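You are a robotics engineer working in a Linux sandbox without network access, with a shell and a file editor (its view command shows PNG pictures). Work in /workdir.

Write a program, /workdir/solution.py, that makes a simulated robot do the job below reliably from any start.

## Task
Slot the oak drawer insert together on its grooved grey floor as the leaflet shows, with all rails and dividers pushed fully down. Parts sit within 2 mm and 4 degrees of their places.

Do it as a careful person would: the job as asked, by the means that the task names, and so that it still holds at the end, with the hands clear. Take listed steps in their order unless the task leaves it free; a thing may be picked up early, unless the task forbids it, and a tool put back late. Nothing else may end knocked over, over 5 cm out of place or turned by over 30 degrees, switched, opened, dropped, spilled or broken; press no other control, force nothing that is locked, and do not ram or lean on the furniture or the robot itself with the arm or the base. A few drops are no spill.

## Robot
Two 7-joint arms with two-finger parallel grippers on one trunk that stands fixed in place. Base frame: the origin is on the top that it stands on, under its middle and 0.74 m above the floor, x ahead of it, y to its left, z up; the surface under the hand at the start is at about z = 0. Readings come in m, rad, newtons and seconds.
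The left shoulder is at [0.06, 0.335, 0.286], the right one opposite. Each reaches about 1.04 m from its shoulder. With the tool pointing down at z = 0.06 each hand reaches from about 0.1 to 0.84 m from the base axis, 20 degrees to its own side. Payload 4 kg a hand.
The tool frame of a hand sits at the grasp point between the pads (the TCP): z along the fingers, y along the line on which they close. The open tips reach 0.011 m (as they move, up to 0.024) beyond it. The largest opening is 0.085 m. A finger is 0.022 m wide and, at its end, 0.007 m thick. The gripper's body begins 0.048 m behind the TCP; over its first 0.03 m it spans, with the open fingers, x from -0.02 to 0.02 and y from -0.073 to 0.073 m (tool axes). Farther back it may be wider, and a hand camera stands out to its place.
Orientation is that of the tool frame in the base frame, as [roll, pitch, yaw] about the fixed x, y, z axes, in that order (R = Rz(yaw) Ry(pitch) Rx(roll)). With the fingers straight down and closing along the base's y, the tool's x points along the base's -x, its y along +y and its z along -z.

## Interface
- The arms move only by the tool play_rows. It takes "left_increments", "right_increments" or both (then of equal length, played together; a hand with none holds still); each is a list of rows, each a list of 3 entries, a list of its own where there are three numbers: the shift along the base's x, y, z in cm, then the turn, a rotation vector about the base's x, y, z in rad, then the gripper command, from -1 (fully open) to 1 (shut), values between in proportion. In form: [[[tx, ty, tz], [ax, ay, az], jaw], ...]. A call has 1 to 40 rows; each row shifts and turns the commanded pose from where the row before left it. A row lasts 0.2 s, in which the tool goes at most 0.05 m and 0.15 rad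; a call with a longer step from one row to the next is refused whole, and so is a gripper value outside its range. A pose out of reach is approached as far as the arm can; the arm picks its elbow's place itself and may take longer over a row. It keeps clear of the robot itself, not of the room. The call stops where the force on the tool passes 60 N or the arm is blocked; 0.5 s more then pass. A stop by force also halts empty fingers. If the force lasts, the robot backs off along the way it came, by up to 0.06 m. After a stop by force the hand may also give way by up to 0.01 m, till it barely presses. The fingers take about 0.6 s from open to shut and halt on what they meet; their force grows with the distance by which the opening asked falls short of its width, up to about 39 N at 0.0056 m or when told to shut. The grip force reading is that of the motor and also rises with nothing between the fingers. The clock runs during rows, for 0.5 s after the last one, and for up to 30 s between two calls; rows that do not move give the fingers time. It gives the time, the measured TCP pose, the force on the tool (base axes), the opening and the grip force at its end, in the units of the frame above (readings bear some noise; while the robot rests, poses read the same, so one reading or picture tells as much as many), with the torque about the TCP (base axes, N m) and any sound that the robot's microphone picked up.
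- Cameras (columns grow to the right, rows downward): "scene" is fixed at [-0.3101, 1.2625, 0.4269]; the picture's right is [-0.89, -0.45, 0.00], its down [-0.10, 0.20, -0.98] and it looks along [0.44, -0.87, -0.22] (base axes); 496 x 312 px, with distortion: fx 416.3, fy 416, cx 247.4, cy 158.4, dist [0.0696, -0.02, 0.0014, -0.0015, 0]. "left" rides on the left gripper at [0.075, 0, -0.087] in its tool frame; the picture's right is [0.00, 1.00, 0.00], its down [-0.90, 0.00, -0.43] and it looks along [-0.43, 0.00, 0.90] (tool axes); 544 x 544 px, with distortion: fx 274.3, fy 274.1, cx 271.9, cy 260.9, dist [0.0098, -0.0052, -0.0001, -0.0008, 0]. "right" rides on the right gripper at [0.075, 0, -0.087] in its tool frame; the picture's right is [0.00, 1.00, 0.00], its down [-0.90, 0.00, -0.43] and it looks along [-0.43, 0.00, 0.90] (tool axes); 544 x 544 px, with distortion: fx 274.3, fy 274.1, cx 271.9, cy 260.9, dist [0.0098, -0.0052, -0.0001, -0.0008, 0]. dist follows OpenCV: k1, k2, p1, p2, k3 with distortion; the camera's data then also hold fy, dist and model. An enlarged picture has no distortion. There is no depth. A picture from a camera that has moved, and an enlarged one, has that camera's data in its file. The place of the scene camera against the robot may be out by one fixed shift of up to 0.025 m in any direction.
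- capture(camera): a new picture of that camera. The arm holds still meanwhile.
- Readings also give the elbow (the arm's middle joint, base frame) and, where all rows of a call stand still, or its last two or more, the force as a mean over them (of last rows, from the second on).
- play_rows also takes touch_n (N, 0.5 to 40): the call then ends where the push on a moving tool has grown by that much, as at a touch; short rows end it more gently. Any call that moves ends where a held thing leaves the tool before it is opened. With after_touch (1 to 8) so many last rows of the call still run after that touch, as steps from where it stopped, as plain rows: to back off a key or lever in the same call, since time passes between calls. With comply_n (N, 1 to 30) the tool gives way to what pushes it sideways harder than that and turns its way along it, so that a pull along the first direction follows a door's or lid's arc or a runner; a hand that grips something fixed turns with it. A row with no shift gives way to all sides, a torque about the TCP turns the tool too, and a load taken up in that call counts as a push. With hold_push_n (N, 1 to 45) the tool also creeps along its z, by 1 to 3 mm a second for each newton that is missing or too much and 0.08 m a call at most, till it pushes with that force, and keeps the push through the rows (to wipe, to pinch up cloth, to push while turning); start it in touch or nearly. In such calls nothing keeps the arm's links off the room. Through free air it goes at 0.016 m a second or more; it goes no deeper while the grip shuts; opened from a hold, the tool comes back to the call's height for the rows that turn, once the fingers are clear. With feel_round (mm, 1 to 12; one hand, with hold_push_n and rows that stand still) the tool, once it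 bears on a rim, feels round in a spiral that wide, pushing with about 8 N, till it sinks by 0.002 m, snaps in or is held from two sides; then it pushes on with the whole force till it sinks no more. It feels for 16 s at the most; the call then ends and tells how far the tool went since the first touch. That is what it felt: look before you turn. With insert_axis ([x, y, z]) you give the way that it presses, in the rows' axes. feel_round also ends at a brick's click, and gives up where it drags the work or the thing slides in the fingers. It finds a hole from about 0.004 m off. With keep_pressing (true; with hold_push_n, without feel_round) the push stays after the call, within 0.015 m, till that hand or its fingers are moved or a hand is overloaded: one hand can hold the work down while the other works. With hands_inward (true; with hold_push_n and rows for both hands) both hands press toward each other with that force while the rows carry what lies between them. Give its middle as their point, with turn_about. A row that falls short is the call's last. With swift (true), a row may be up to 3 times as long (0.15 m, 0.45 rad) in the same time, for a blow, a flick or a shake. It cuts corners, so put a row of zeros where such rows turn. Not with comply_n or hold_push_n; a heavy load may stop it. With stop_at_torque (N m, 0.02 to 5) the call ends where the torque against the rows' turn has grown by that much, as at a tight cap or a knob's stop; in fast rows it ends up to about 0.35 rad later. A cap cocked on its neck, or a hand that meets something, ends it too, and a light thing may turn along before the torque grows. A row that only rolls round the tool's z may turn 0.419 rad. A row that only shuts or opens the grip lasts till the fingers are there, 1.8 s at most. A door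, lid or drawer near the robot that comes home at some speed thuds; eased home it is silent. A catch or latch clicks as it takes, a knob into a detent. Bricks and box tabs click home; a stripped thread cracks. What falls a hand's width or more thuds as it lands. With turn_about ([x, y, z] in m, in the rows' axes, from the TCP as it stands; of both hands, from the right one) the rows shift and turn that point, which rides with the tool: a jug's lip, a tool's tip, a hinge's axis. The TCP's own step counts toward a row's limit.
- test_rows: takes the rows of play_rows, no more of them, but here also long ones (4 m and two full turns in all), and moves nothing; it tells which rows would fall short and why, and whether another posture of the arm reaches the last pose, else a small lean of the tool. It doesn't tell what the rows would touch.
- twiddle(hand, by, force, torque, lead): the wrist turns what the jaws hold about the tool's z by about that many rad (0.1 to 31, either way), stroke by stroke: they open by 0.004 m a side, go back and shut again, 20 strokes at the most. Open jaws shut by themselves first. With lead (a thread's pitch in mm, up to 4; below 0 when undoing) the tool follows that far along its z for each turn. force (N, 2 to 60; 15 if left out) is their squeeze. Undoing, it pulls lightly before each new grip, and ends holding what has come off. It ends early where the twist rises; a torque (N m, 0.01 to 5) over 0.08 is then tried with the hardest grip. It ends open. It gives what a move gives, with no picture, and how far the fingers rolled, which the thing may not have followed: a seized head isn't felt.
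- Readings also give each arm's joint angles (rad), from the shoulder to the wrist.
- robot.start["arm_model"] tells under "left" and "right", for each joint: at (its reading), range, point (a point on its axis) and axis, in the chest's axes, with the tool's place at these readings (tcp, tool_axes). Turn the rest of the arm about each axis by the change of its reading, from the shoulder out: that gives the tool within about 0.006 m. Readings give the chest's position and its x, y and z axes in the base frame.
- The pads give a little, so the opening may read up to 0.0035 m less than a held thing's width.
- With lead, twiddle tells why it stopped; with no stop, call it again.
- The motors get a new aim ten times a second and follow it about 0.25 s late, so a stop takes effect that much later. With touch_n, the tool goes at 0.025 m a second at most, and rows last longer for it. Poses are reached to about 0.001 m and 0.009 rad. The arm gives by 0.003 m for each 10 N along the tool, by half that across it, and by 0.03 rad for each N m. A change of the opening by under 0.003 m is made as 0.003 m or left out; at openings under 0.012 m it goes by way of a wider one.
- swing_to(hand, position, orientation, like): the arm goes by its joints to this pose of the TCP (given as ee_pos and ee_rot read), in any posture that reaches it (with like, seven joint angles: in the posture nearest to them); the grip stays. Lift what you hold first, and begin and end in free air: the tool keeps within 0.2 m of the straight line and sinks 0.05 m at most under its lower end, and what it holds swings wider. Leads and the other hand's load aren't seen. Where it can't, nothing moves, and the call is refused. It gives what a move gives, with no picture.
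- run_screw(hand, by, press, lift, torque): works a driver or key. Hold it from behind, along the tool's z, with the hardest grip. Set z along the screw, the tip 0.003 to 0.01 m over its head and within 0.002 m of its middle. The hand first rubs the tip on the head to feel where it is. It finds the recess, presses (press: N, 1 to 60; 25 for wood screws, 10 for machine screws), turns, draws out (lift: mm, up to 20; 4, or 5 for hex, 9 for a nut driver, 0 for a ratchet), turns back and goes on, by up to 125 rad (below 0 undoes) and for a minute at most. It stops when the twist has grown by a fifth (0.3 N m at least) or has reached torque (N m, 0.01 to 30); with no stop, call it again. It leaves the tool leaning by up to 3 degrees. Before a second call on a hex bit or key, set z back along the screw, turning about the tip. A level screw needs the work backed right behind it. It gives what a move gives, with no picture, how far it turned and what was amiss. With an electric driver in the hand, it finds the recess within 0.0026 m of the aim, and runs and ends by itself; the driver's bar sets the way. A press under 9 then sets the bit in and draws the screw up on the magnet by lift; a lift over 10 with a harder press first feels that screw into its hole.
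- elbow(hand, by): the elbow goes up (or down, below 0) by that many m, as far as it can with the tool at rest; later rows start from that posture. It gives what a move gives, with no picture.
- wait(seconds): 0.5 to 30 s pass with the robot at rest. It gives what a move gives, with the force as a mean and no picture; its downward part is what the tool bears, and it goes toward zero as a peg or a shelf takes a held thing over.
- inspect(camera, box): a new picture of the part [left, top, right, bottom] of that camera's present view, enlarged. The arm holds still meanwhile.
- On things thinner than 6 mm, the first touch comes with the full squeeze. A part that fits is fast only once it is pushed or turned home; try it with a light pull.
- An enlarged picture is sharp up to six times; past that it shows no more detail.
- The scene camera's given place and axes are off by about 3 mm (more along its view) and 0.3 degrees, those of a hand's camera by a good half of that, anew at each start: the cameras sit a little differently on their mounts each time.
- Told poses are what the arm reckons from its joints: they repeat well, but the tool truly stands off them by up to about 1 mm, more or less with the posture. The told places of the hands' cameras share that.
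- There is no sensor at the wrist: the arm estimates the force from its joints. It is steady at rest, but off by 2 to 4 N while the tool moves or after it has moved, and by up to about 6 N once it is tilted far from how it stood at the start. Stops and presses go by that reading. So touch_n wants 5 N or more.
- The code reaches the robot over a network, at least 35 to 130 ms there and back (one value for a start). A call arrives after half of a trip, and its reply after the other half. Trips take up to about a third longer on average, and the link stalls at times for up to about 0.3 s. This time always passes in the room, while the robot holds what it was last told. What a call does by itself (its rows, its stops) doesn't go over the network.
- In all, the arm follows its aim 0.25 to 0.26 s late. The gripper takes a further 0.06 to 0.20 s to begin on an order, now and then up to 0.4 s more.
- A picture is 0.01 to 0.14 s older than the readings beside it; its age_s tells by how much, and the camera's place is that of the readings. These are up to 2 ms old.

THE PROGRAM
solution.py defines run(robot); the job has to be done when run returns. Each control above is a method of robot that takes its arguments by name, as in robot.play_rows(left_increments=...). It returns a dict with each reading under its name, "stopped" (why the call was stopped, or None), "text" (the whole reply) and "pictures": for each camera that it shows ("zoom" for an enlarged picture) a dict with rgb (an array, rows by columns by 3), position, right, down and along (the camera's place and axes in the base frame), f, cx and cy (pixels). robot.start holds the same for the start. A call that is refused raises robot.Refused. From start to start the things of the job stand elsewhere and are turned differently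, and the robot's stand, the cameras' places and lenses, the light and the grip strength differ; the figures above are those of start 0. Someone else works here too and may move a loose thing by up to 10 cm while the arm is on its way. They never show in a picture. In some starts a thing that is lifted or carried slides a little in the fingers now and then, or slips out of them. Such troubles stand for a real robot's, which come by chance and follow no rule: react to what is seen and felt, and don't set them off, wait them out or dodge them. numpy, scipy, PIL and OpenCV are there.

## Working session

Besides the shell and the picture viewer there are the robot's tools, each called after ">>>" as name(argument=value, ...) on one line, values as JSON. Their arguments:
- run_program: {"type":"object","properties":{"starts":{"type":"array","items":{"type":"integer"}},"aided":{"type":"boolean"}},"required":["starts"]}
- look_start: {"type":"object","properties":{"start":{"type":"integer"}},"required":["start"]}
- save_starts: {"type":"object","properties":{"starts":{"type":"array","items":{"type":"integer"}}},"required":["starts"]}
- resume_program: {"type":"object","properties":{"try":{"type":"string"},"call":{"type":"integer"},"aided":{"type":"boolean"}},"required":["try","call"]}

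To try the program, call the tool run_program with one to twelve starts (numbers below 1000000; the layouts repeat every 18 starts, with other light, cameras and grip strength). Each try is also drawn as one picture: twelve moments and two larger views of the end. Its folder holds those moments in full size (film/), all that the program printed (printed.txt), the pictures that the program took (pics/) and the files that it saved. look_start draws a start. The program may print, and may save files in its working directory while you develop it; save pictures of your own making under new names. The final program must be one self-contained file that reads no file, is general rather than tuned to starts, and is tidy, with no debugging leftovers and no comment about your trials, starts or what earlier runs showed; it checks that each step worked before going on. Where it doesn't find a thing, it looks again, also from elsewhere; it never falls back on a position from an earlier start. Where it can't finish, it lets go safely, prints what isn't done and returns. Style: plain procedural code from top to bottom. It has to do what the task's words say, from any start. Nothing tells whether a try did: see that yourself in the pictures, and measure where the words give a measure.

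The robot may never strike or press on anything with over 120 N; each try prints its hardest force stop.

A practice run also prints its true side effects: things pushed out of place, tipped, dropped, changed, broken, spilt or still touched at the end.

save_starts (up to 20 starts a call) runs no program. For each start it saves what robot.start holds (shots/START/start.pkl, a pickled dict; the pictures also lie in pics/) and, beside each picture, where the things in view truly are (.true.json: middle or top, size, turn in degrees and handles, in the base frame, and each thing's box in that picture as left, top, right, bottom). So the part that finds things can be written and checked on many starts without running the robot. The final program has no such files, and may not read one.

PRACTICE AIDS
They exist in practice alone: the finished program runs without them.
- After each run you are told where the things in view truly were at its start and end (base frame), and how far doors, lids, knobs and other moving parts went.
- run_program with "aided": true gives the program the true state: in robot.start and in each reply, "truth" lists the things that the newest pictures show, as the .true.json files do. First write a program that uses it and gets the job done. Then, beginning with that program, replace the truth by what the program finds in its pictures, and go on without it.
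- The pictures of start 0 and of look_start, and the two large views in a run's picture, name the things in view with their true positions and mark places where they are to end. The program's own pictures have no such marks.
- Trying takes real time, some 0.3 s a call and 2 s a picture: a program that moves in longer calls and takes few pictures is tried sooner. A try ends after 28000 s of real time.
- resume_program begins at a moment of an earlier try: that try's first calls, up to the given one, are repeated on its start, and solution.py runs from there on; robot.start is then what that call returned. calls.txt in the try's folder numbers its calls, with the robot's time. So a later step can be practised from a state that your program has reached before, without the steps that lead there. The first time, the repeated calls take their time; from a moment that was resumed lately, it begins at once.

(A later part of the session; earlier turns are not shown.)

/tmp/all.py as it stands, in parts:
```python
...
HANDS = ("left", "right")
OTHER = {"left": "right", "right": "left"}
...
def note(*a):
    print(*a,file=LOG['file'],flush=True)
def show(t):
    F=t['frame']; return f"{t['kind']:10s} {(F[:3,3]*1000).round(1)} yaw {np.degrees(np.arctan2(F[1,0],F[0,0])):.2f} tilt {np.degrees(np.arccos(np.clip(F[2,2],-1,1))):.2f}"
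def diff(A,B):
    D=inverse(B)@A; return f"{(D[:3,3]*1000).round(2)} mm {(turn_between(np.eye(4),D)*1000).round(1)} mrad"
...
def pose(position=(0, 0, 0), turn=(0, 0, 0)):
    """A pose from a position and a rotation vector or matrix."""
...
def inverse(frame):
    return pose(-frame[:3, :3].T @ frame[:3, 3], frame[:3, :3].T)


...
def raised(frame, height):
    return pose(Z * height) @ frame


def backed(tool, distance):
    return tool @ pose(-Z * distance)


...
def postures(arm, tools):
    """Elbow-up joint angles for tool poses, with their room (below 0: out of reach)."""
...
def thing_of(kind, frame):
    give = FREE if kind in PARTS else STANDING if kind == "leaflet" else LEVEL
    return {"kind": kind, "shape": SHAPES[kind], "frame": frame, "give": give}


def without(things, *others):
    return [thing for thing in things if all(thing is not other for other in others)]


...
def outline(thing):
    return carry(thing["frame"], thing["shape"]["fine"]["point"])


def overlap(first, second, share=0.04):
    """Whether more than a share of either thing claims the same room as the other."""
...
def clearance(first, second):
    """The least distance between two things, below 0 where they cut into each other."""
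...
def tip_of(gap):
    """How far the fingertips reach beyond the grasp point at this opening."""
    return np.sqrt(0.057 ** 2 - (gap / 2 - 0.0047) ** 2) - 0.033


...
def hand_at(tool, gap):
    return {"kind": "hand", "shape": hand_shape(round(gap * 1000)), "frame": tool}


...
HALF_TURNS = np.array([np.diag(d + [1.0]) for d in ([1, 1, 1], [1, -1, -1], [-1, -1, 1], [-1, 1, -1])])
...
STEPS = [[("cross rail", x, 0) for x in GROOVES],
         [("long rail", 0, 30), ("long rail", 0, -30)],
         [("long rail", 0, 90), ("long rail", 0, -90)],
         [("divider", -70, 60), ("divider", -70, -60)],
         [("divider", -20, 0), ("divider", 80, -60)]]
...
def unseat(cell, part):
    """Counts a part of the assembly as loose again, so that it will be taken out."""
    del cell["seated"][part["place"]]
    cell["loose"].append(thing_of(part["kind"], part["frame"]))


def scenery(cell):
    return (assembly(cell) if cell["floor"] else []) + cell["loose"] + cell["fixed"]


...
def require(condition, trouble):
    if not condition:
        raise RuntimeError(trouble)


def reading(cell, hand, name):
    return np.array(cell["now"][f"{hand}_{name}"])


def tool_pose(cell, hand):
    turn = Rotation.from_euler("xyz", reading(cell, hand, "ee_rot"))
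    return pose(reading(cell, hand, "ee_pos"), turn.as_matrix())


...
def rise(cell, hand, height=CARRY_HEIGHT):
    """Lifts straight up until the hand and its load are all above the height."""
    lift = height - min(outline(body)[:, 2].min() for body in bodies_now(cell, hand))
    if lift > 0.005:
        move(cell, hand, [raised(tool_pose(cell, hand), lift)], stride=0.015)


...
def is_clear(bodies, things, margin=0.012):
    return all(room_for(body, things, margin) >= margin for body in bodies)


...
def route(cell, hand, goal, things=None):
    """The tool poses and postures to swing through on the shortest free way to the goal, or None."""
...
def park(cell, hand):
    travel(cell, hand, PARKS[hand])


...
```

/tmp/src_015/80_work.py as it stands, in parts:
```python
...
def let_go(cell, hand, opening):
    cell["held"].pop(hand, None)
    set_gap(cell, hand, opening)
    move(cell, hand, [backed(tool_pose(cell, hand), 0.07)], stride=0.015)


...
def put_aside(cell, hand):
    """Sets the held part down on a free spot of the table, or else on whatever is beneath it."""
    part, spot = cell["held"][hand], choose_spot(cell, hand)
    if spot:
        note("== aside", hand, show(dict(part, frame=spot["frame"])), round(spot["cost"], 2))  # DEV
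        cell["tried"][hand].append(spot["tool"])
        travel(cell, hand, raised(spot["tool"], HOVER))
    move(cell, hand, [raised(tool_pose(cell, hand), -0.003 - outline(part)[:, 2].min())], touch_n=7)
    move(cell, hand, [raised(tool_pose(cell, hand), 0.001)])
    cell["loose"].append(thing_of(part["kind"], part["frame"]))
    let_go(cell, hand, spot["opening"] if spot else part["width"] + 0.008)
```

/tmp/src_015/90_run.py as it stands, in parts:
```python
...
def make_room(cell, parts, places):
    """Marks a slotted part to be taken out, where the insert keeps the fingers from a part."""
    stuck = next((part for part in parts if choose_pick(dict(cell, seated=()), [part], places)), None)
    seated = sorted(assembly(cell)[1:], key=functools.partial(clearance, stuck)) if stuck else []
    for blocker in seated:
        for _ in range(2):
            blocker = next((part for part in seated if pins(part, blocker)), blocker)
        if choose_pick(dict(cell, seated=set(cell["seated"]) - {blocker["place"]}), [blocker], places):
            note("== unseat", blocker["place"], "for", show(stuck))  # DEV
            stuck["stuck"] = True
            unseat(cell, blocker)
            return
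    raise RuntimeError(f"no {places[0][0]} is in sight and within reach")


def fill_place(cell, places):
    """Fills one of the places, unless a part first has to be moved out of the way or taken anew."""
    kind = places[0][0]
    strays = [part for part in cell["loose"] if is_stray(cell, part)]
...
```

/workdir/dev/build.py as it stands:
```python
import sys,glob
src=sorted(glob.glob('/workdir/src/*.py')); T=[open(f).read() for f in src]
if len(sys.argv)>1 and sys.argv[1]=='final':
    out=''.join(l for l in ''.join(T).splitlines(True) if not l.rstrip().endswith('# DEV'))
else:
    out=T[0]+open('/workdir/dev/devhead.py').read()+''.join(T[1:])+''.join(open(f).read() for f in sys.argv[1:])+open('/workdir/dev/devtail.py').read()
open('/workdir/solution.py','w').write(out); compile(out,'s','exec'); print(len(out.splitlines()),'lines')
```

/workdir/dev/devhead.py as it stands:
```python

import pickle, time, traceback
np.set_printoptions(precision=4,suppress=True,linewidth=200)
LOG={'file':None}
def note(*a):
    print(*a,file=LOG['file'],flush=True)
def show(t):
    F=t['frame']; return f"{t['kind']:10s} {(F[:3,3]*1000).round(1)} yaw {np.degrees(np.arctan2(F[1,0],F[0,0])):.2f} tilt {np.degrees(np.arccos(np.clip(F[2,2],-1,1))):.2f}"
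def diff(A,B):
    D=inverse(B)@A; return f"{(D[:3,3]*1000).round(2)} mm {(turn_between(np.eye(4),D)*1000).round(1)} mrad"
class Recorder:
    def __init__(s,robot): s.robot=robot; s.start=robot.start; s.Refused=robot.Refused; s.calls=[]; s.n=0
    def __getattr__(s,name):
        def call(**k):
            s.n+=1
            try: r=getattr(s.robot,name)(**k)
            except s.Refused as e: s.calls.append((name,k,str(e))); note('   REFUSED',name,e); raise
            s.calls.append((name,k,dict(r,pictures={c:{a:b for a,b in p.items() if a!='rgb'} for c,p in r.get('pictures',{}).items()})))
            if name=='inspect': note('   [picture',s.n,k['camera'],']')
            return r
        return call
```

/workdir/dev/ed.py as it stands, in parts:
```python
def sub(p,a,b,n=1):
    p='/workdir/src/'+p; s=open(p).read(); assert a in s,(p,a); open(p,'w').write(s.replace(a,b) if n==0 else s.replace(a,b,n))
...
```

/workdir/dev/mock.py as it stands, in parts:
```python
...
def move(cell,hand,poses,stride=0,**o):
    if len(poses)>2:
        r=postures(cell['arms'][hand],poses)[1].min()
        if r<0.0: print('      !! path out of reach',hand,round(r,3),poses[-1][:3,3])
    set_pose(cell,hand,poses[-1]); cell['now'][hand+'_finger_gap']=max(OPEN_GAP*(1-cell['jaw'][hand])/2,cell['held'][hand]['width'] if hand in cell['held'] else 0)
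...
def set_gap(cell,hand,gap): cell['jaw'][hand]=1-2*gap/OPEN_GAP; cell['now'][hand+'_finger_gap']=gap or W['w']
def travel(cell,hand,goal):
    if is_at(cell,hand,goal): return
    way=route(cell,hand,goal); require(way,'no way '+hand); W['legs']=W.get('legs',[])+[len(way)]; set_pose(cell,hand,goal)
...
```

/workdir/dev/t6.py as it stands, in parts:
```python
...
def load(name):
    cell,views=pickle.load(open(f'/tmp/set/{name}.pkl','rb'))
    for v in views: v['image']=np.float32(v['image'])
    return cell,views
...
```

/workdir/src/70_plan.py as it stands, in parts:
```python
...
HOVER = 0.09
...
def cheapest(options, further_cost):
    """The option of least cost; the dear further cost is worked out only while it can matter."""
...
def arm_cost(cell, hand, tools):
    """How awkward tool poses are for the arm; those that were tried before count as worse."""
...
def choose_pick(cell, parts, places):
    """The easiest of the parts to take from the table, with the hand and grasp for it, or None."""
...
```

View /tmp/m.png

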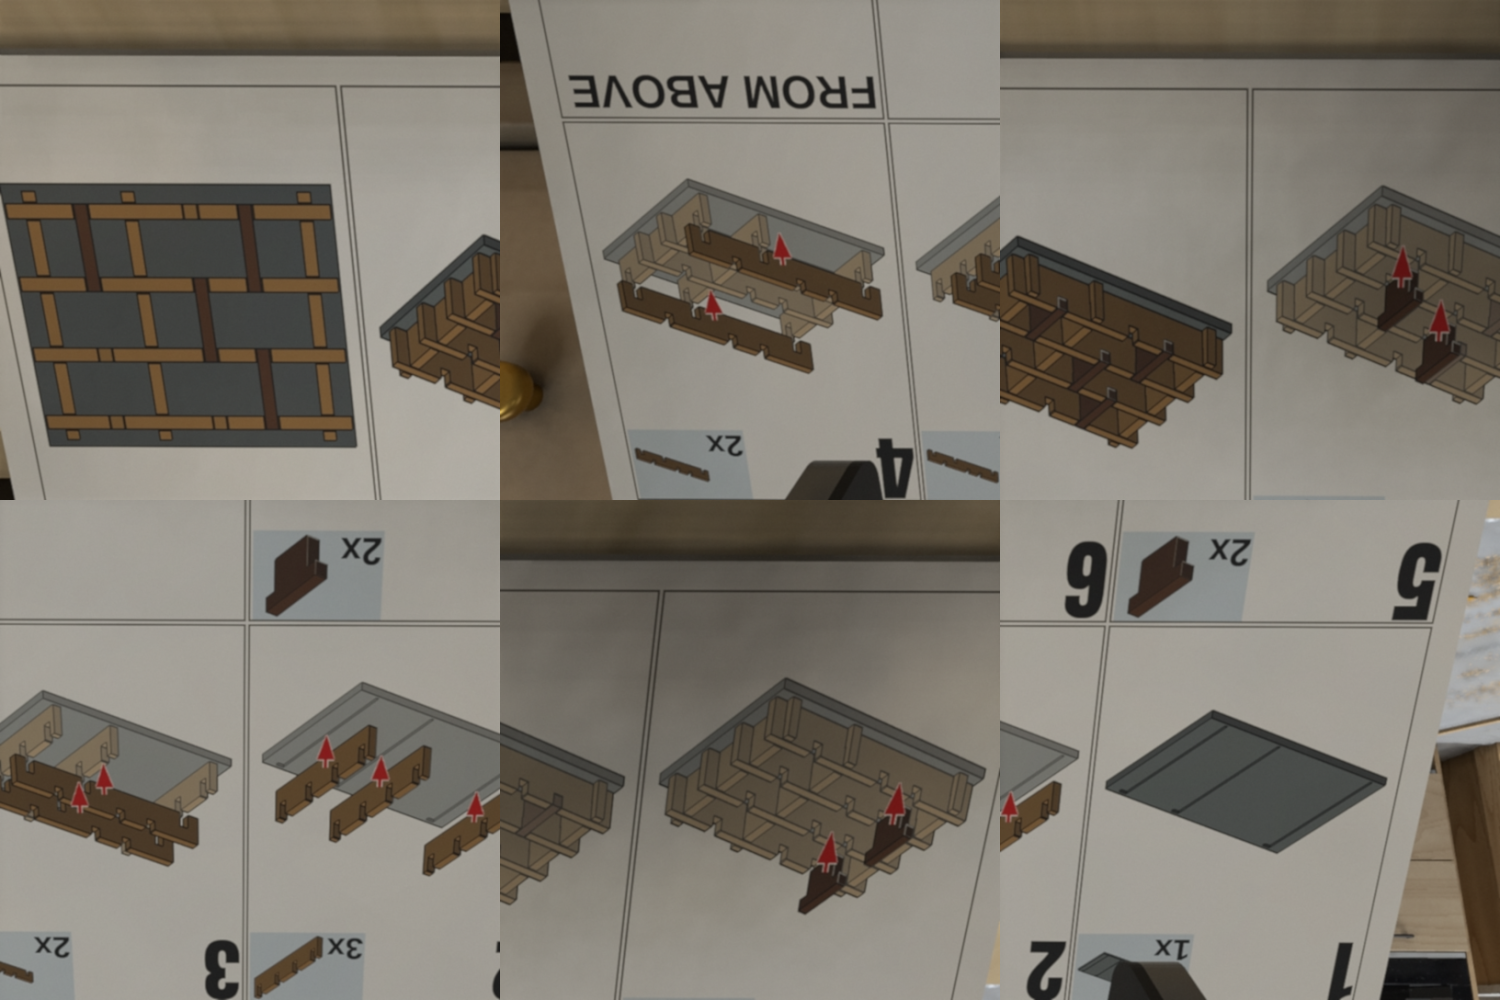

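```bash
cd /workdir && python3 - <<'E'
exec(open('/workdir/dev/ed.py').read())
sub('80_work.py','''    cell["loose"].append(thing_of(part["kind"], part["frame"]))
    let_go(cell, hand, spot["opening"] if spot else part["width"] + 0.008)
''','''    cell["loose"].append(thing_of(part["kind"], part["frame"]))
    let_go(cell, hand, spot["opening"] if spot else part["width"] + 0.008)
    require(outline(part)[:, 2].min() < 0.005, f"a {part['kind']} was not set down flat")


def drag(cell, hand, tool, shift):
    """Presses the shut fingertips on a part and slides it along."""
    note("== drag", hand, tool[:3, 3], shift)  # DEV
    cell["tried"][hand].append(tool)
    park(cell, OTHER[hand])
    set_gap(cell, hand, 0)
    travel(cell, hand, backed(tool, HOVER))
    move(cell, hand, [backed(tool, -0.003)], touch_n=7)
    start = tool_pose(cell, hand)
    move(cell, hand, [start] * 6 + [pose(shift) @ start], stride=0.003, hold_push_n=15)
    note("   dragged", diff(tool_pose(cell, hand), start), reading(cell, hand, "contact_force"))  # DEV
    rise(cell, hand)
''')
open('/workdir/src/70_plan.py','a').write('''

def choose_shift(cell, part, places):
    """A short slide that lets the fingers get round a stuck part, or None."""
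    others, loose = without(scenery(cell), part), without(cell["loose"], part)
    for distance, bearing in itertools.product((0.02, 0.04), np.arange(8) * np.pi / 4):
        shift = distance * np.array([np.cos(bearing), np.sin(bearing), 0])
        moved = dict(part, frame=pose(shift) @ part["frame"])
        if (not any(overlap(moved, other, 0) for other in others)
                and choose_pick(dict(cell, loose=loose + [moved]), [moved], places)):
            return shift
    wedged = any(clearance(part, other) < 0.03 for other in others if other["kind"] == "leaflet")
    return -0.06 * X if wedged else None


def choose_drag(cell, part, places):
    """The hand, tool pose and shift with which to drag a stuck part free, or None."""
    shift, others = choose_shift(cell, part, places), without(scenery(cell), part)
    if shift is None:
        return None
    upward = part["frame"][2, :3]
    top = part["frame"][:3, 3] + Z / np.abs(upward / part["shape"]["half"]).max()
    tools = np.array([backed(pose(top, yaw * Z) @ HALF_TURNS[1], tip_of(0))
                      for yaw in np.arange(12) * np.pi / 6])
    options = [{"hand": hand, "tool": tool, "shift": shift, "cost": cost} for hand in HANDS
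               for tool, cost in zip(tools, arm_cost(cell, hand, tools)
                                     + arm_cost(cell, hand, pose(shift) @ tools))]
    return cheapest(options, lambda option: 0 if is_clear(
        [hand_at(option["tool"], 0)], others, 0.002) and is_clear(
        [hand_at(backed(option["tool"], HOVER), 0)], others) else np.inf)
''')
sub('90_run.py','''            unseat(cell, blocker)
            return
''','''            unseat(cell, blocker)
            return
    for part in parts:
        plan = choose_drag(cell, part, places)
        if plan:
            drag(cell, plan["hand"], plan["tool"], plan["shift"])
            raise RuntimeError(f"a {part['kind']} had to be dragged free")
''')
E
cat > /tmp/v7.py <<'E'
exec(open('/workdir/dev/mock.py').read().split("if __name__")[0])
cell=pickle.load(open('/tmp/cell.pkl','rb'))
cell['seated']=dict.fromkeys([p for st in STEPS[:3] for p in st][:6],True)
part=[p for p in cell['loose'] if p['frame'][0,3]>0.5][0]; cell['loose']=[part]
t=time.time(); d=choose_drag(cell,part,[STEPS[2][1]]); print(d and (d['hand'],d['tool'].round(3),d['shift'],d['cost']),time.time()-t)
E
python3 /tmp/v7.py; cat dev/devtail.py
```

```text
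('left', array([[-0.866, -0.5  ,  0.   ,  0.527],
       [-0.5  ,  0.866,  0.   ,  0.147],
       [ 0.   ,  0.   , -1.   ,  0.049],
       [ 0.   ,  0.   ,  0.   ,  1.   ]]), array([-0.06, -0.  , -0.  ]), np.float64(0.0)) 0.4753878116607666

real_run=run
def run(robot):
    LOG['file']=open('log.txt','w'); rec=Recorder(robot); t=time.process_time()
    try: real_run(rec)
    except Exception: note(traceback.format_exc()); print(traceback.format_exc()[-600:])
    note('cpu',time.process_time()-t)
    pickle.dump({'start':robot.start,'calls':rec.calls},open('calls.pkl','wb'))
```

```bash
cd /workdir && cat > dev/exN.py <<'E'


# dev only: lays parts where no grasp gets at them, to exercise the dragging
real_slot_in = slot_in
DONE = set()
def slot_in(cell, hand, slot):
    n = len(cell['seated'])
    if n == 5:
        raise ValueError('end of exercise')
    if n in (0, 3, 4) and n not in DONE:
        DONE.add(n)
        part, floor = cell['held'][hand], cell['floor']['frame']
        half = part['shape']['half']
        sides = [(floor[:3, :3] @ d, h) for d, h in ((X, .15), (-X, .15), (Y, .112), (-Y, .112))]
        out, h = max(sides, key=lambda s: s[0][0] * (1 if n != 3 else -1))
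        along = np.cross(out, Z)
        foot = floor[:3, 3] * [1, 1, 0] + out * (h + 0.009) + Z * 0.008
        goals = [pose(foot, np.array([along, out, Z]).T) @ pose(turn=-roll * X) @ pose(Z * half[2]) @ HALF_TURNS[k] @ inverse(part['grip'])
                 for roll in (0.42, 0.3) for k in (0, 2)]
        for goal in goals:
            if postures(cell['arms'][hand], [goal])[1][0] > 0.03 and is_clear([hand_at(goal, 0.02)], scenery(cell), 0.003) and route(cell, hand, backed(goal, 0.11)):
                travel(cell, hand, backed(goal, 0.11))
                move(cell, hand, [goal], touch_n=8)
                note('== INJECTED LAY', show(cell['held'][hand]))
                let_go(cell, hand, 0.02)
                raise RuntimeError('injected lay')
        note('== no lay')
    real_slot_in(cell, hand, slot)
E
python3 dev/build.py dev/exN.py
```

```text
1829 lines
```

>>> run_program(starts=[39,40], aided=true)

```text
start 39: the program ran to its end; ended at 341 s after 217 calls; force stops 0; side effects: insert long is still touched; picture: runs/016_start39/film.png
truly, at the start (base frame, m): grooved insert floor middle [0.385, 0.121, 0.006], turned -90.0 degrees; cross rail middle [0.437, -0.171, 0.034], turned 5.0 degrees; cross rail middle [0.441, -0.221, 0.034], turned 5.0 degrees; cross rail middle [0.445, -0.271, 0.034], turned 5.0 degrees; long rail middle [0.425, 0.52, 0.032], turned 0.0 degrees; long rail middle [0.425, 0.47, 0.032], turned 0.0 degrees; long rail middle [0.425, 0.42, 0.032], turned 0.0 degrees; long rail middle [0.348, 0.347, 0.032], turned -5.0 degrees; short dark divider middle [0.199, 0.016, 0.023], turned -58.0 degrees; short dark divider middle [0.209, -0.084, 0.023], turned 44.0 degrees; short dark divider middle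 [0.245, -0.275, 0.032], turned -169.0 degrees; short dark divider middle [0.454, -0.342, 0.032], turned 82.0 degrees; cross rail board middle [0.399, -0.249, 0.009], turned -85.0 degrees; drawer insert leaflet middle [0.631, 0.098, 0.133], turned -91.0 degrees; small carcass door middle [0.779, -0.061, 0.191], turned to 0.0 degrees (shut 0.0, open 100.0); long rail board middle [0.425, 0.445, 0.009], turned -90.0 degrees
truly, at the end (base frame, m): grooved insert floor middle [0.385, 0.121, 0.006], turned -90.0 degrees; cross rail middle [0.385, -0.005, 0.033], turned 0.0 degrees; cross rail middle [0.384, 0.245, 0.033], turned 0.0 degrees; cross rail middle [0.385, 0.085, 0.033], turned -180.0 degrees; long rail middle [0.415, 0.12, 0.035], turned -90.0 degrees; long rail middle [0.355, 0.12, 0.035], turned -90.0 degrees; long rail middle [0.425, 0.42, 0.123], turned 0.0 degrees; long rail middle [0.348, 0.347, 0.032], turned -5.0 degrees; short dark divider middle [0.199, 0.016, 0.023], turned -58.0 degrees; short dark divider middle [0.209, -0.084, 0.023], turned 44.0 degrees; short dark divider middle [0.245, -0.276, 0.032], turned -169.0 degrees; short dark divider middle [0.454, -0.342, 0.032], turned 82.0 degrees; long rail board middle [0.425, 0.445, 0.009], turned -90.0 degrees; drawer insert leaflet middle [0.631, 0.098, 0.133], turned -91.0 degrees
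truly, parts that move: small carcass door turns from 0 (shut) to 100 (open) degrees: 0 at the start, 0 to 0 on the way, 0 at the end; front right foot turns from 0 (shut) to 720 (open) degrees: -0 at the start, -0 to -0 on the way, -0 at the end; front left foot turns from 0 (shut) to 720 (open) degrees: -0 at the start, -0 to -0 on the way, -0 at the end
Traceback (most recent call last):
  File "solution.py", line 1826, in run
    try: real_run(rec)
         ~~~~~~~~^^^^^
  File "solution.py", line 1779, in run
    fill_place(cell, places)
    ~~~~~~~~~~^^^^^^^^^^^^^^
  File "solution.py", line 1739, in fill_place
    slot_in(cell, hand, slot)
    ~~~~~~~^^^^^^^^^^^^^^^^^^
  File "solution.py", line 1802, in slot_in
    raise ValueError('end of exercise')
ValueError: end of exercise

start 40: the program ran to its end; ended at 477 s after 268 calls; force stops 0; side effects: insert long is still touched; picture: runs/016_start40/film.png
truly, at the start (base frame, m): grooved insert floor middle [0.351, 0.12, 0.006], turned -92.0 degrees; cross rail middle [0.465, -0.176, 0.034], turned 1.0 degrees; cross rail middle [0.466, -0.226, 0.034], turned 1.0 degrees; cross rail middle [0.467, -0.276, 0.034], turned 1.0 degrees; long rail middle [0.449, 0.571, 0.023], turned 4.0 degrees; long rail middle [0.473, 0.511, 0.032], turned 164.0 degrees; long rail middle [0.425, 0.42, 0.032], turned 0.0 degrees; long rail middle [0.425, 0.37, 0.032], turned 0.0 degrees; short dark divider middle [0.182, -0.017, 0.023], turned -95.0 degrees; short dark divider middle [0.28, -0.059, 0.023], turned -5.0 degrees; short dark divider middle [0.378, -0.314, 0.032], turned -162.0 degrees; short dark divider middle [0.234, -0.325, 0.006], turned 72.0 degrees; cross rail board middle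 [0.421, -0.252, 0.009], turned -89.0 degrees; drawer insert leaflet middle [0.628, 0.088, 0.133], turned -92.0 degrees; small carcass door middle [0.779, -0.061, 0.191], turned to 0.0 degrees (shut 0.0, open 100.0); long rail board middle [0.425, 0.445, 0.009], turned -90.0 degrees
truly, at the end (base frame, m): grooved insert floor middle [0.351, 0.12, 0.006], turned -92.0 degrees; cross rail middle [0.349, 0.085, 0.033], turned -2.0 degrees; cross rail middle [0.345, -0.005, 0.033], turned 178.0 degrees; cross rail middle [0.356, 0.245, 0.033], turned -2.0 degrees; long rail middle [0.495, 0.116, 0.006], turned -93.0 degrees; long rail middle [0.381, 0.118, 0.035], turned -92.0 degrees; long rail middle [0.32, 0.122, 0.035], turned -93.0 degrees; long rail middle [0.425, 0.371, 0.123], turned 0.0 degrees; short dark divider middle [0.182, -0.017, 0.023], turned -95.0 degrees; short dark divider middle [0.28, -0.059, 0.023], turned -5.0 degrees; short dark divider middle [0.378, -0.314, 0.032], turned -162.0 degrees; short dark divider middle [0.234, -0.325, 0.006], turned 72.0 degrees; long rail board middle [0.425, 0.445, 0.009], turned -90.0 degrees; drawer insert leaflet middle [0.628, 0.088, 0.133], turned -92.0 degrees
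truly, parts that move: small carcass door turns from 0 (shut) to 100 (open) degrees: 0 at the start, 0 to 0 on the way, 0 at the end; front right foot stem slides from 0 (shut) to 10 (open) mm: -0 at the start, -0 to -0 on the way, -0 at the end; front right foot turns from 0 (shut) to 720 (open) degrees: -0 at the start, -0 to -0 on the way, -0 at the end
Trouble: injected lay.
Traceback (most recent call last):
  File "solution.py", line 1826, in run
    try: real_run(rec)
         ~~~~~~~~^^^^^
  File "solution.py", line 1779, in run
    fill_place(cell, places)
    ~~~~~~~~~~^^^^^^^^^^^^^^
  File "solution.py", line 1739, in fill_place
    slot_in(cell, hand, slot)
    ~~~~~~~^^^^^^^^^^^^^^^^^^
  File "solution.py", line 1802, in slot_in
    raise ValueError('end of exercise')
ValueError: end of exercise
```

```bash
cd /workdir; grep -h "== no lay\|INJECTED" runs/016_*/log.txt; cat > dev/exN.py <<'E'


# dev only: lays parts where no grasp gets at them, to exercise the dragging
real_slot_in, real_is_stray = slot_in, is_stray
DONE = set()
def is_stray(cell, part):
    return real_is_stray(cell, part) or (part['kind'] != 'divider' and abs(part['frame'][2, 2]) < 0.9 and clearance(part, cell['floor']) < 0.03)
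def slot_in(cell, hand, slot):
    n = len(cell['seated'])
    if n == 4:
        raise ValueError('end of exercise')
    if n in (1, 3) and n not in DONE:
        DONE.add(n)
        part, floor = cell['held'][hand], cell['floor']['frame']
        half = part['shape']['half']
        sides = [(floor[:3, :3] @ d, h) for d, h in ((X, .15), (-X, .15), (Y, .112), (-Y, .112))]
        out, h = max(sides, key=lambda s: s[0][0] * (1 if n == 3 else -1))
        along = np.cross(out, Z)
        tries = [(0.009, 0.008, 0.42), (0.009, 0.008, 0.3), (0.012, 0.05, 0.15), (0.022, 0.07, 0), (0.02, 0.09, 0)]
        goals = [pose(floor[:3, 3] * [1, 1, 0] + out * (h + off) + Z * z, np.array([along, out, Z]).T) @ pose(turn=-roll * X) @ pose(Z * half[2]) @ HALF_TURNS[k] @ inverse(part['grip'])
                 for off, z, roll in tries for k in (0, 2)]
        for goal in goals:
            if postures(cell['arms'][hand], [goal])[1][0] > 0.03 and is_clear([hand_at(goal, 0.02)], scenery(cell), 0.003) and route(cell, hand, raised(goal, 0.1)):
                travel(cell, hand, raised(goal, 0.1))
                move(cell, hand, [goal], touch_n=8)
                note('== INJECTED LAY', show(cell['held'][hand]))
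                let_go(cell, hand, 0.02)
                raise RuntimeError('injected lay')
        note('== no lay')
    real_slot_in(cell, hand, slot)
E
python3 dev/build.py dev/exN.py
```

```text
== no lay
== no lay
== no lay
== no lay
== no lay
== INJECTED LAY long rail  [478.8 116.5  29.8] yaw -92.34 tilt 17.12
1831 lines
```

>>> run_program(starts=[39,40,47], aided=true)

```text
start 39: the program ran to its end; ended at 768 s after 339 calls; force stops 0; side effects: insert long is still touched; picture: runs/017_start39/film.png
truly, at the start (base frame, m): grooved insert floor middle [0.385, 0.121, 0.006], turned -90.0 degrees; cross rail middle [0.437, -0.171, 0.034], turned 5.0 degrees; cross rail middle [0.441, -0.221, 0.034], turned 5.0 degrees; cross rail middle [0.445, -0.271, 0.034], turned 5.0 degrees; long rail middle [0.425, 0.52, 0.032], turned 0.0 degrees; long rail middle [0.425, 0.47, 0.032], turned 0.0 degrees; long rail middle [0.425, 0.42, 0.032], turned 0.0 degrees; long rail middle [0.348, 0.347, 0.032], turned -5.0 degrees; short dark divider middle [0.199, 0.016, 0.023], turned -58.0 degrees; short dark divider middle [0.209, -0.084, 0.023], turned 44.0 degrees; short dark divider middle [0.245, -0.275, 0.032], turned -169.0 degrees; short dark divider middle [0.454, -0.342, 0.032], turned 82.0 degrees; cross rail board middle [0.399, -0.249, 0.009], turned -85.0 degrees; drawer insert leaflet middle [0.631, 0.098, 0.133], turned -91.0 degrees; small carcass door middle [0.779, -0.061, 0.191], turned to 0.0 degrees (shut 0.0, open 100.0); long rail board middle [0.425, 0.445, 0.009], turned -90.0 degrees
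truly, at the end (base frame, m): grooved insert floor middle [0.385, 0.119, 0.006], turned -90.0 degrees; cross rail middle [0.385, 0.084, 0.033], turned 0.0 degrees; cross rail middle [0.385, -0.006, 0.033], turned 0.0 degrees; cross rail middle [0.384, 0.244, 0.033], turned -180.0 degrees; long rail middle [0.415, 0.119, 0.035], turned -90.0 degrees; long rail middle [0.425, 0.47, 0.123], turned 0.0 degrees; long rail middle [0.425, 0.42, 0.032], turned 0.0 degrees; long rail middle [0.348, 0.347, 0.032], turned -5.0 degrees; short dark divider middle [0.151, 0.079, 0.023], turned 90.0 degrees; short dark divider middle [0.209, -0.084, 0.023], turned 44.0 degrees; short dark divider middle [0.245, -0.276, 0.032], turned -169.0 degrees; short dark divider middle [0.454, -0.343, 0.032], turned 82.0 degrees; long rail board middle [0.425, 0.445, 0.009], turned -90.0 degrees; drawer insert leaflet middle [0.631, 0.098, 0.133], turned -91.0 degrees
truly, parts that move: small carcass door turns from 0 (shut) to 100 (open) degrees: 0 at the start, 0 to 0 on the way, 0 at the end; front right foot turns from 0 (shut) to 720 (open) degrees: -0 at the start, -0 to -0 on the way, -0 at the end; front left foot turns from 0 (shut) to 720 (open) degrees: -0 at the start, -0 to -0 on the way, -0 at the end
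Trouble: injected lay.
Trouble: a cross rail had to be dragged free.
Trouble: injected lay.
Traceback (most recent call last):
  File "solution.py", line 1828, in run
    try: real_run(rec)
         ~~~~~~~~^^^^^
  File "solution.py", line 1779, in run
    fill_place(cell, places)
    ~~~~~~~~~~^^^^^^^^^^^^^^
  File "solution.py", line 1739, in fill_place
    slot_in(cell, hand, slot)
    ~~~~~~~^^^^^^^^^^^^^^^^^^
  File "solution.py", line 1804, in slot_in
    raise ValueError('end of exercise')
ValueError: end of exercise

start 40: the program ran to its end; ended at 1118 s after 445 calls; force stops 0; side effects: insert long is still touched; picture: runs/017_start40/film.png
truly, at the start (base frame, m): grooved insert floor middle [0.351, 0.12, 0.006], turned -92.0 degrees; cross rail middle [0.465, -0.176, 0.034], turned 1.0 degrees; cross rail middle [0.466, -0.226, 0.034], turned 1.0 degrees; cross rail middle [0.467, -0.276, 0.034], turned 1.0 degrees; long rail middle [0.449, 0.571, 0.023], turned 4.0 degrees; long rail middle [0.473, 0.511, 0.032], turned 164.0 degrees; long rail middle [0.425, 0.42, 0.032], turned 0.0 degrees; long rail middle [0.425, 0.37, 0.032], turned 0.0 degrees; short dark divider middle [0.182, -0.017, 0.023], turned -95.0 degrees; short dark divider middle [0.28, -0.059, 0.023], turned -5.0 degrees; short dark divider middle [0.378, -0.314, 0.032], turned -162.0 degrees; short dark divider middle [0.234, -0.325, 0.006], turned 72.0 degrees; cross rail board middle [0.421, -0.252, 0.009], turned -89.0 degrees; drawer insert leaflet middle [0.628, 0.088, 0.133], turned -92.0 degrees; small carcass door middle [0.779, -0.061, 0.191], turned to 0.0 degrees (shut 0.0, open 100.0); long rail board middle [0.425, 0.445, 0.009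], turned -90.0 degrees
truly, at the end (base frame, m): grooved insert floor middle [0.327, 0.117, 0.006], turned -91.0 degrees; cross rail middle [0.325, -0.008, 0.033], turned 179.0 degrees; cross rail middle [0.327, 0.082, 0.033], turned 179.0 degrees; cross rail middle [0.329, 0.242, 0.033], turned 179.0 degrees; long rail middle [0.448, 0.572, 0.124], turned 3.0 degrees; long rail middle [0.358, 0.117, 0.035], turned -91.0 degrees; long rail middle [0.425, 0.42, 0.032], turned 0.0 degrees; long rail middle [0.425, 0.37, 0.032], turned 0.0 degrees; short dark divider middle [0.149, -0.079, 0.023], turned 180.0 degrees; short dark divider middle [0.28, -0.059, 0.023], turned -5.0 degrees; short dark divider middle [0.378, -0.314, 0.032], turned -161.0 degrees; short dark divider middle [0.234, -0.325, 0.006], turned 72.0 degrees; long rail board middle [0.425, 0.445, 0.009], turned -90.0 degrees
truly, parts that move: small carcass door turns from 0 (shut) to 100 (open) degrees: 0 at the start, 0 to 0 on the way, 0 at the end; front right foot stem slides from 0 (shut) to 10 (open) mm: -0 at the start, -0 to -0 on the way, -0 at the end; front right foot turns from 0 (shut) to 720 (open) degrees: -0 at the start, -0 to -0 on the way, -0 at the end
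Trouble: injected lay.
Trouble: a cross rail had to be dragged free.
Trouble: injected lay.
Trouble: a long rail had to be dragged free.
Trouble: a long rail had to be dragged free.
Traceback (most recent call last):
  File "solution.py", line 1828, in run
    try: real_run(rec)
         ~~~~~~~~^^^^^
  File "solution.py", line 1779, in run
    fill_place(cell, places)
    ~~~~~~~~~~^^^^^^^^^^^^^^
  File "solution.py", line 1739, in fill_place
    slot_in(cell, hand, slot)
    ~~~~~~~^^^^^^^^^^^^^^^^^^
  File "solution.py", line 1804, in slot_in
    raise ValueError('end of exercise')
ValueError: end of exercise

start 47: the program ran to its end; ended at 762 s after 343 calls; force stops 0; side effects: insert long is still touched; picture: runs/017_start47/film.png
truly, at the start (base frame, m): grooved insert floor middle [0.335, 0.065, 0.006], turned -89.0 degrees; cross rail middle [0.407, -0.215, 0.034], turned 6.0 degrees; cross rail middle [0.413, -0.265, 0.034], turned 6.0 degrees; cross rail middle [0.418, -0.315, 0.034], turned 6.0 degrees; long rail middle [0.464, 0.55, 0.012], turned -17.0 degrees; long rail middle [0.393, 0.428, 0.032], turned 2.0 degrees; long rail middle [0.394, 0.378, 0.032], turned 2.0 degrees; long rail middle [0.316, 0.299, 0.032], turned 168.0 degrees; short dark divider middle [0.269, -0.118, 0.023], turned 152.0 degrees; short dark divider middle [0.143, -0.038, 0.023], turned -100.0 degrees; short dark divider middle [0.372, -0.379, 0.032], turned 83.0 degrees; short dark divider middle [0.221, -0.375, 0.032], turned 35.0 degrees; drawer insert leaflet middle [0.575, 0.065, 0.133], turned -90.0 degrees; small carcass door middle [0.729, -0.111, 0.191], turned to 0.0 degrees (shut 0.0, open 100.0); long rail board middle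 [0.393, 0.403, 0.009], turned -88.0 degrees; cross rail board middle [0.37, -0.294, 0.009], turned -84.0 degrees
truly, at the end (base frame, m): grooved insert floor middle [0.335, 0.065, 0.006], turned -89.0 degrees; cross rail middle [0.336, 0.03, 0.033], turned 1.0 degrees; cross rail middle [0.333, 0.19, 0.033], turned -179.0 degrees; cross rail middle [0.337, -0.06, 0.033], turned 1.0 degrees; long rail middle [0.464, 0.55, 0.012], turned -17.0 degrees; long rail middle [0.457, 0.064, 0.023], turned -89.0 degrees; long rail middle [0.365, 0.065, 0.035], turned -89.0 degrees; long rail middle [0.316, 0.299, 0.122], turned 168.0 degrees; short dark divider middle [0.269, -0.118, 0.023], turned 152.0 degrees; short dark divider middle [0.151, -0.12, 0.023], turned 0.0 degrees; short dark divider middle [0.372, -0.379, 0.032], turned 83.0 degrees; short dark divider middle [0.221, -0.375, 0.032], turned 35.0 degrees; long rail board middle [0.393, 0.403, 0.009], turned -88.0 degrees; drawer insert leaflet middle [0.575, 0.065, 0.133], turned -90.0 degrees
truly, parts that move: small carcass door turns from 0 (shut) to 100 (open) degrees: 0 at the start, 0 to 0 on the way, 0 at the end; front left foot turns from 0 (shut) to 720 (open) degrees: -0 at the start, -0 to -0 on the way, -0 at the end; front right foot stem slides from 0 (shut) to 10 (open) mm: -0 at the start, -0 to -0 on the way, -0 at the end; right carcass side slides from 0 (shut) to 4 (open) mm: 3 at the start, 3 to 3 on the way, 3 at the end
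Trouble: injected lay.
Trouble: a cross rail had to be dragged free.
Trouble: injected lay.
Traceback (most recent call last):
  File "solution.py", line 1828, in run
    try: real_run(rec)
         ~~~~~~~~^^^^^
  File "solution.py", line 1779, in run
    fill_place(cell, places)
    ~~~~~~~~~~^^^^^^^^^^^^^^
  File "solution.py", line 1739, in fill_place
    slot_in(cell, hand, slot)
    ~~~~~~~^^^^^^^^^^^^^^^^^^
  File "solution.py", line 1804, in slot_in
    raise ValueError('end of exercise')
ValueError: end of exercise
```

```bash
cd /workdir && wc -l src/*.py && ls runs | tail -20
```

```text
   15 src/00_head.py
   53 src/10_geom.py
   75 src/20_arm.py
  163 src/30_shapes.py
  125 src/40_view.py
   79 src/45_fit.py
  261 src/50_find.py
   67 src/52_tint.py
   79 src/55_insert.py
  203 src/60_move.py
  136 src/65_survey.py
  219 src/70_plan.py
  187 src/80_work.py
  110 src/90_run.py
 1772 total
014_start41
014_start42
014_start43
014_start44
014_start45
014_start46
014_start47
015_start36
015_start42
015_start44
015_start45
015_start48
015_start49
015_start50
015_start52
016_start39
016_start40
017_start39
017_start40
017_start47
```

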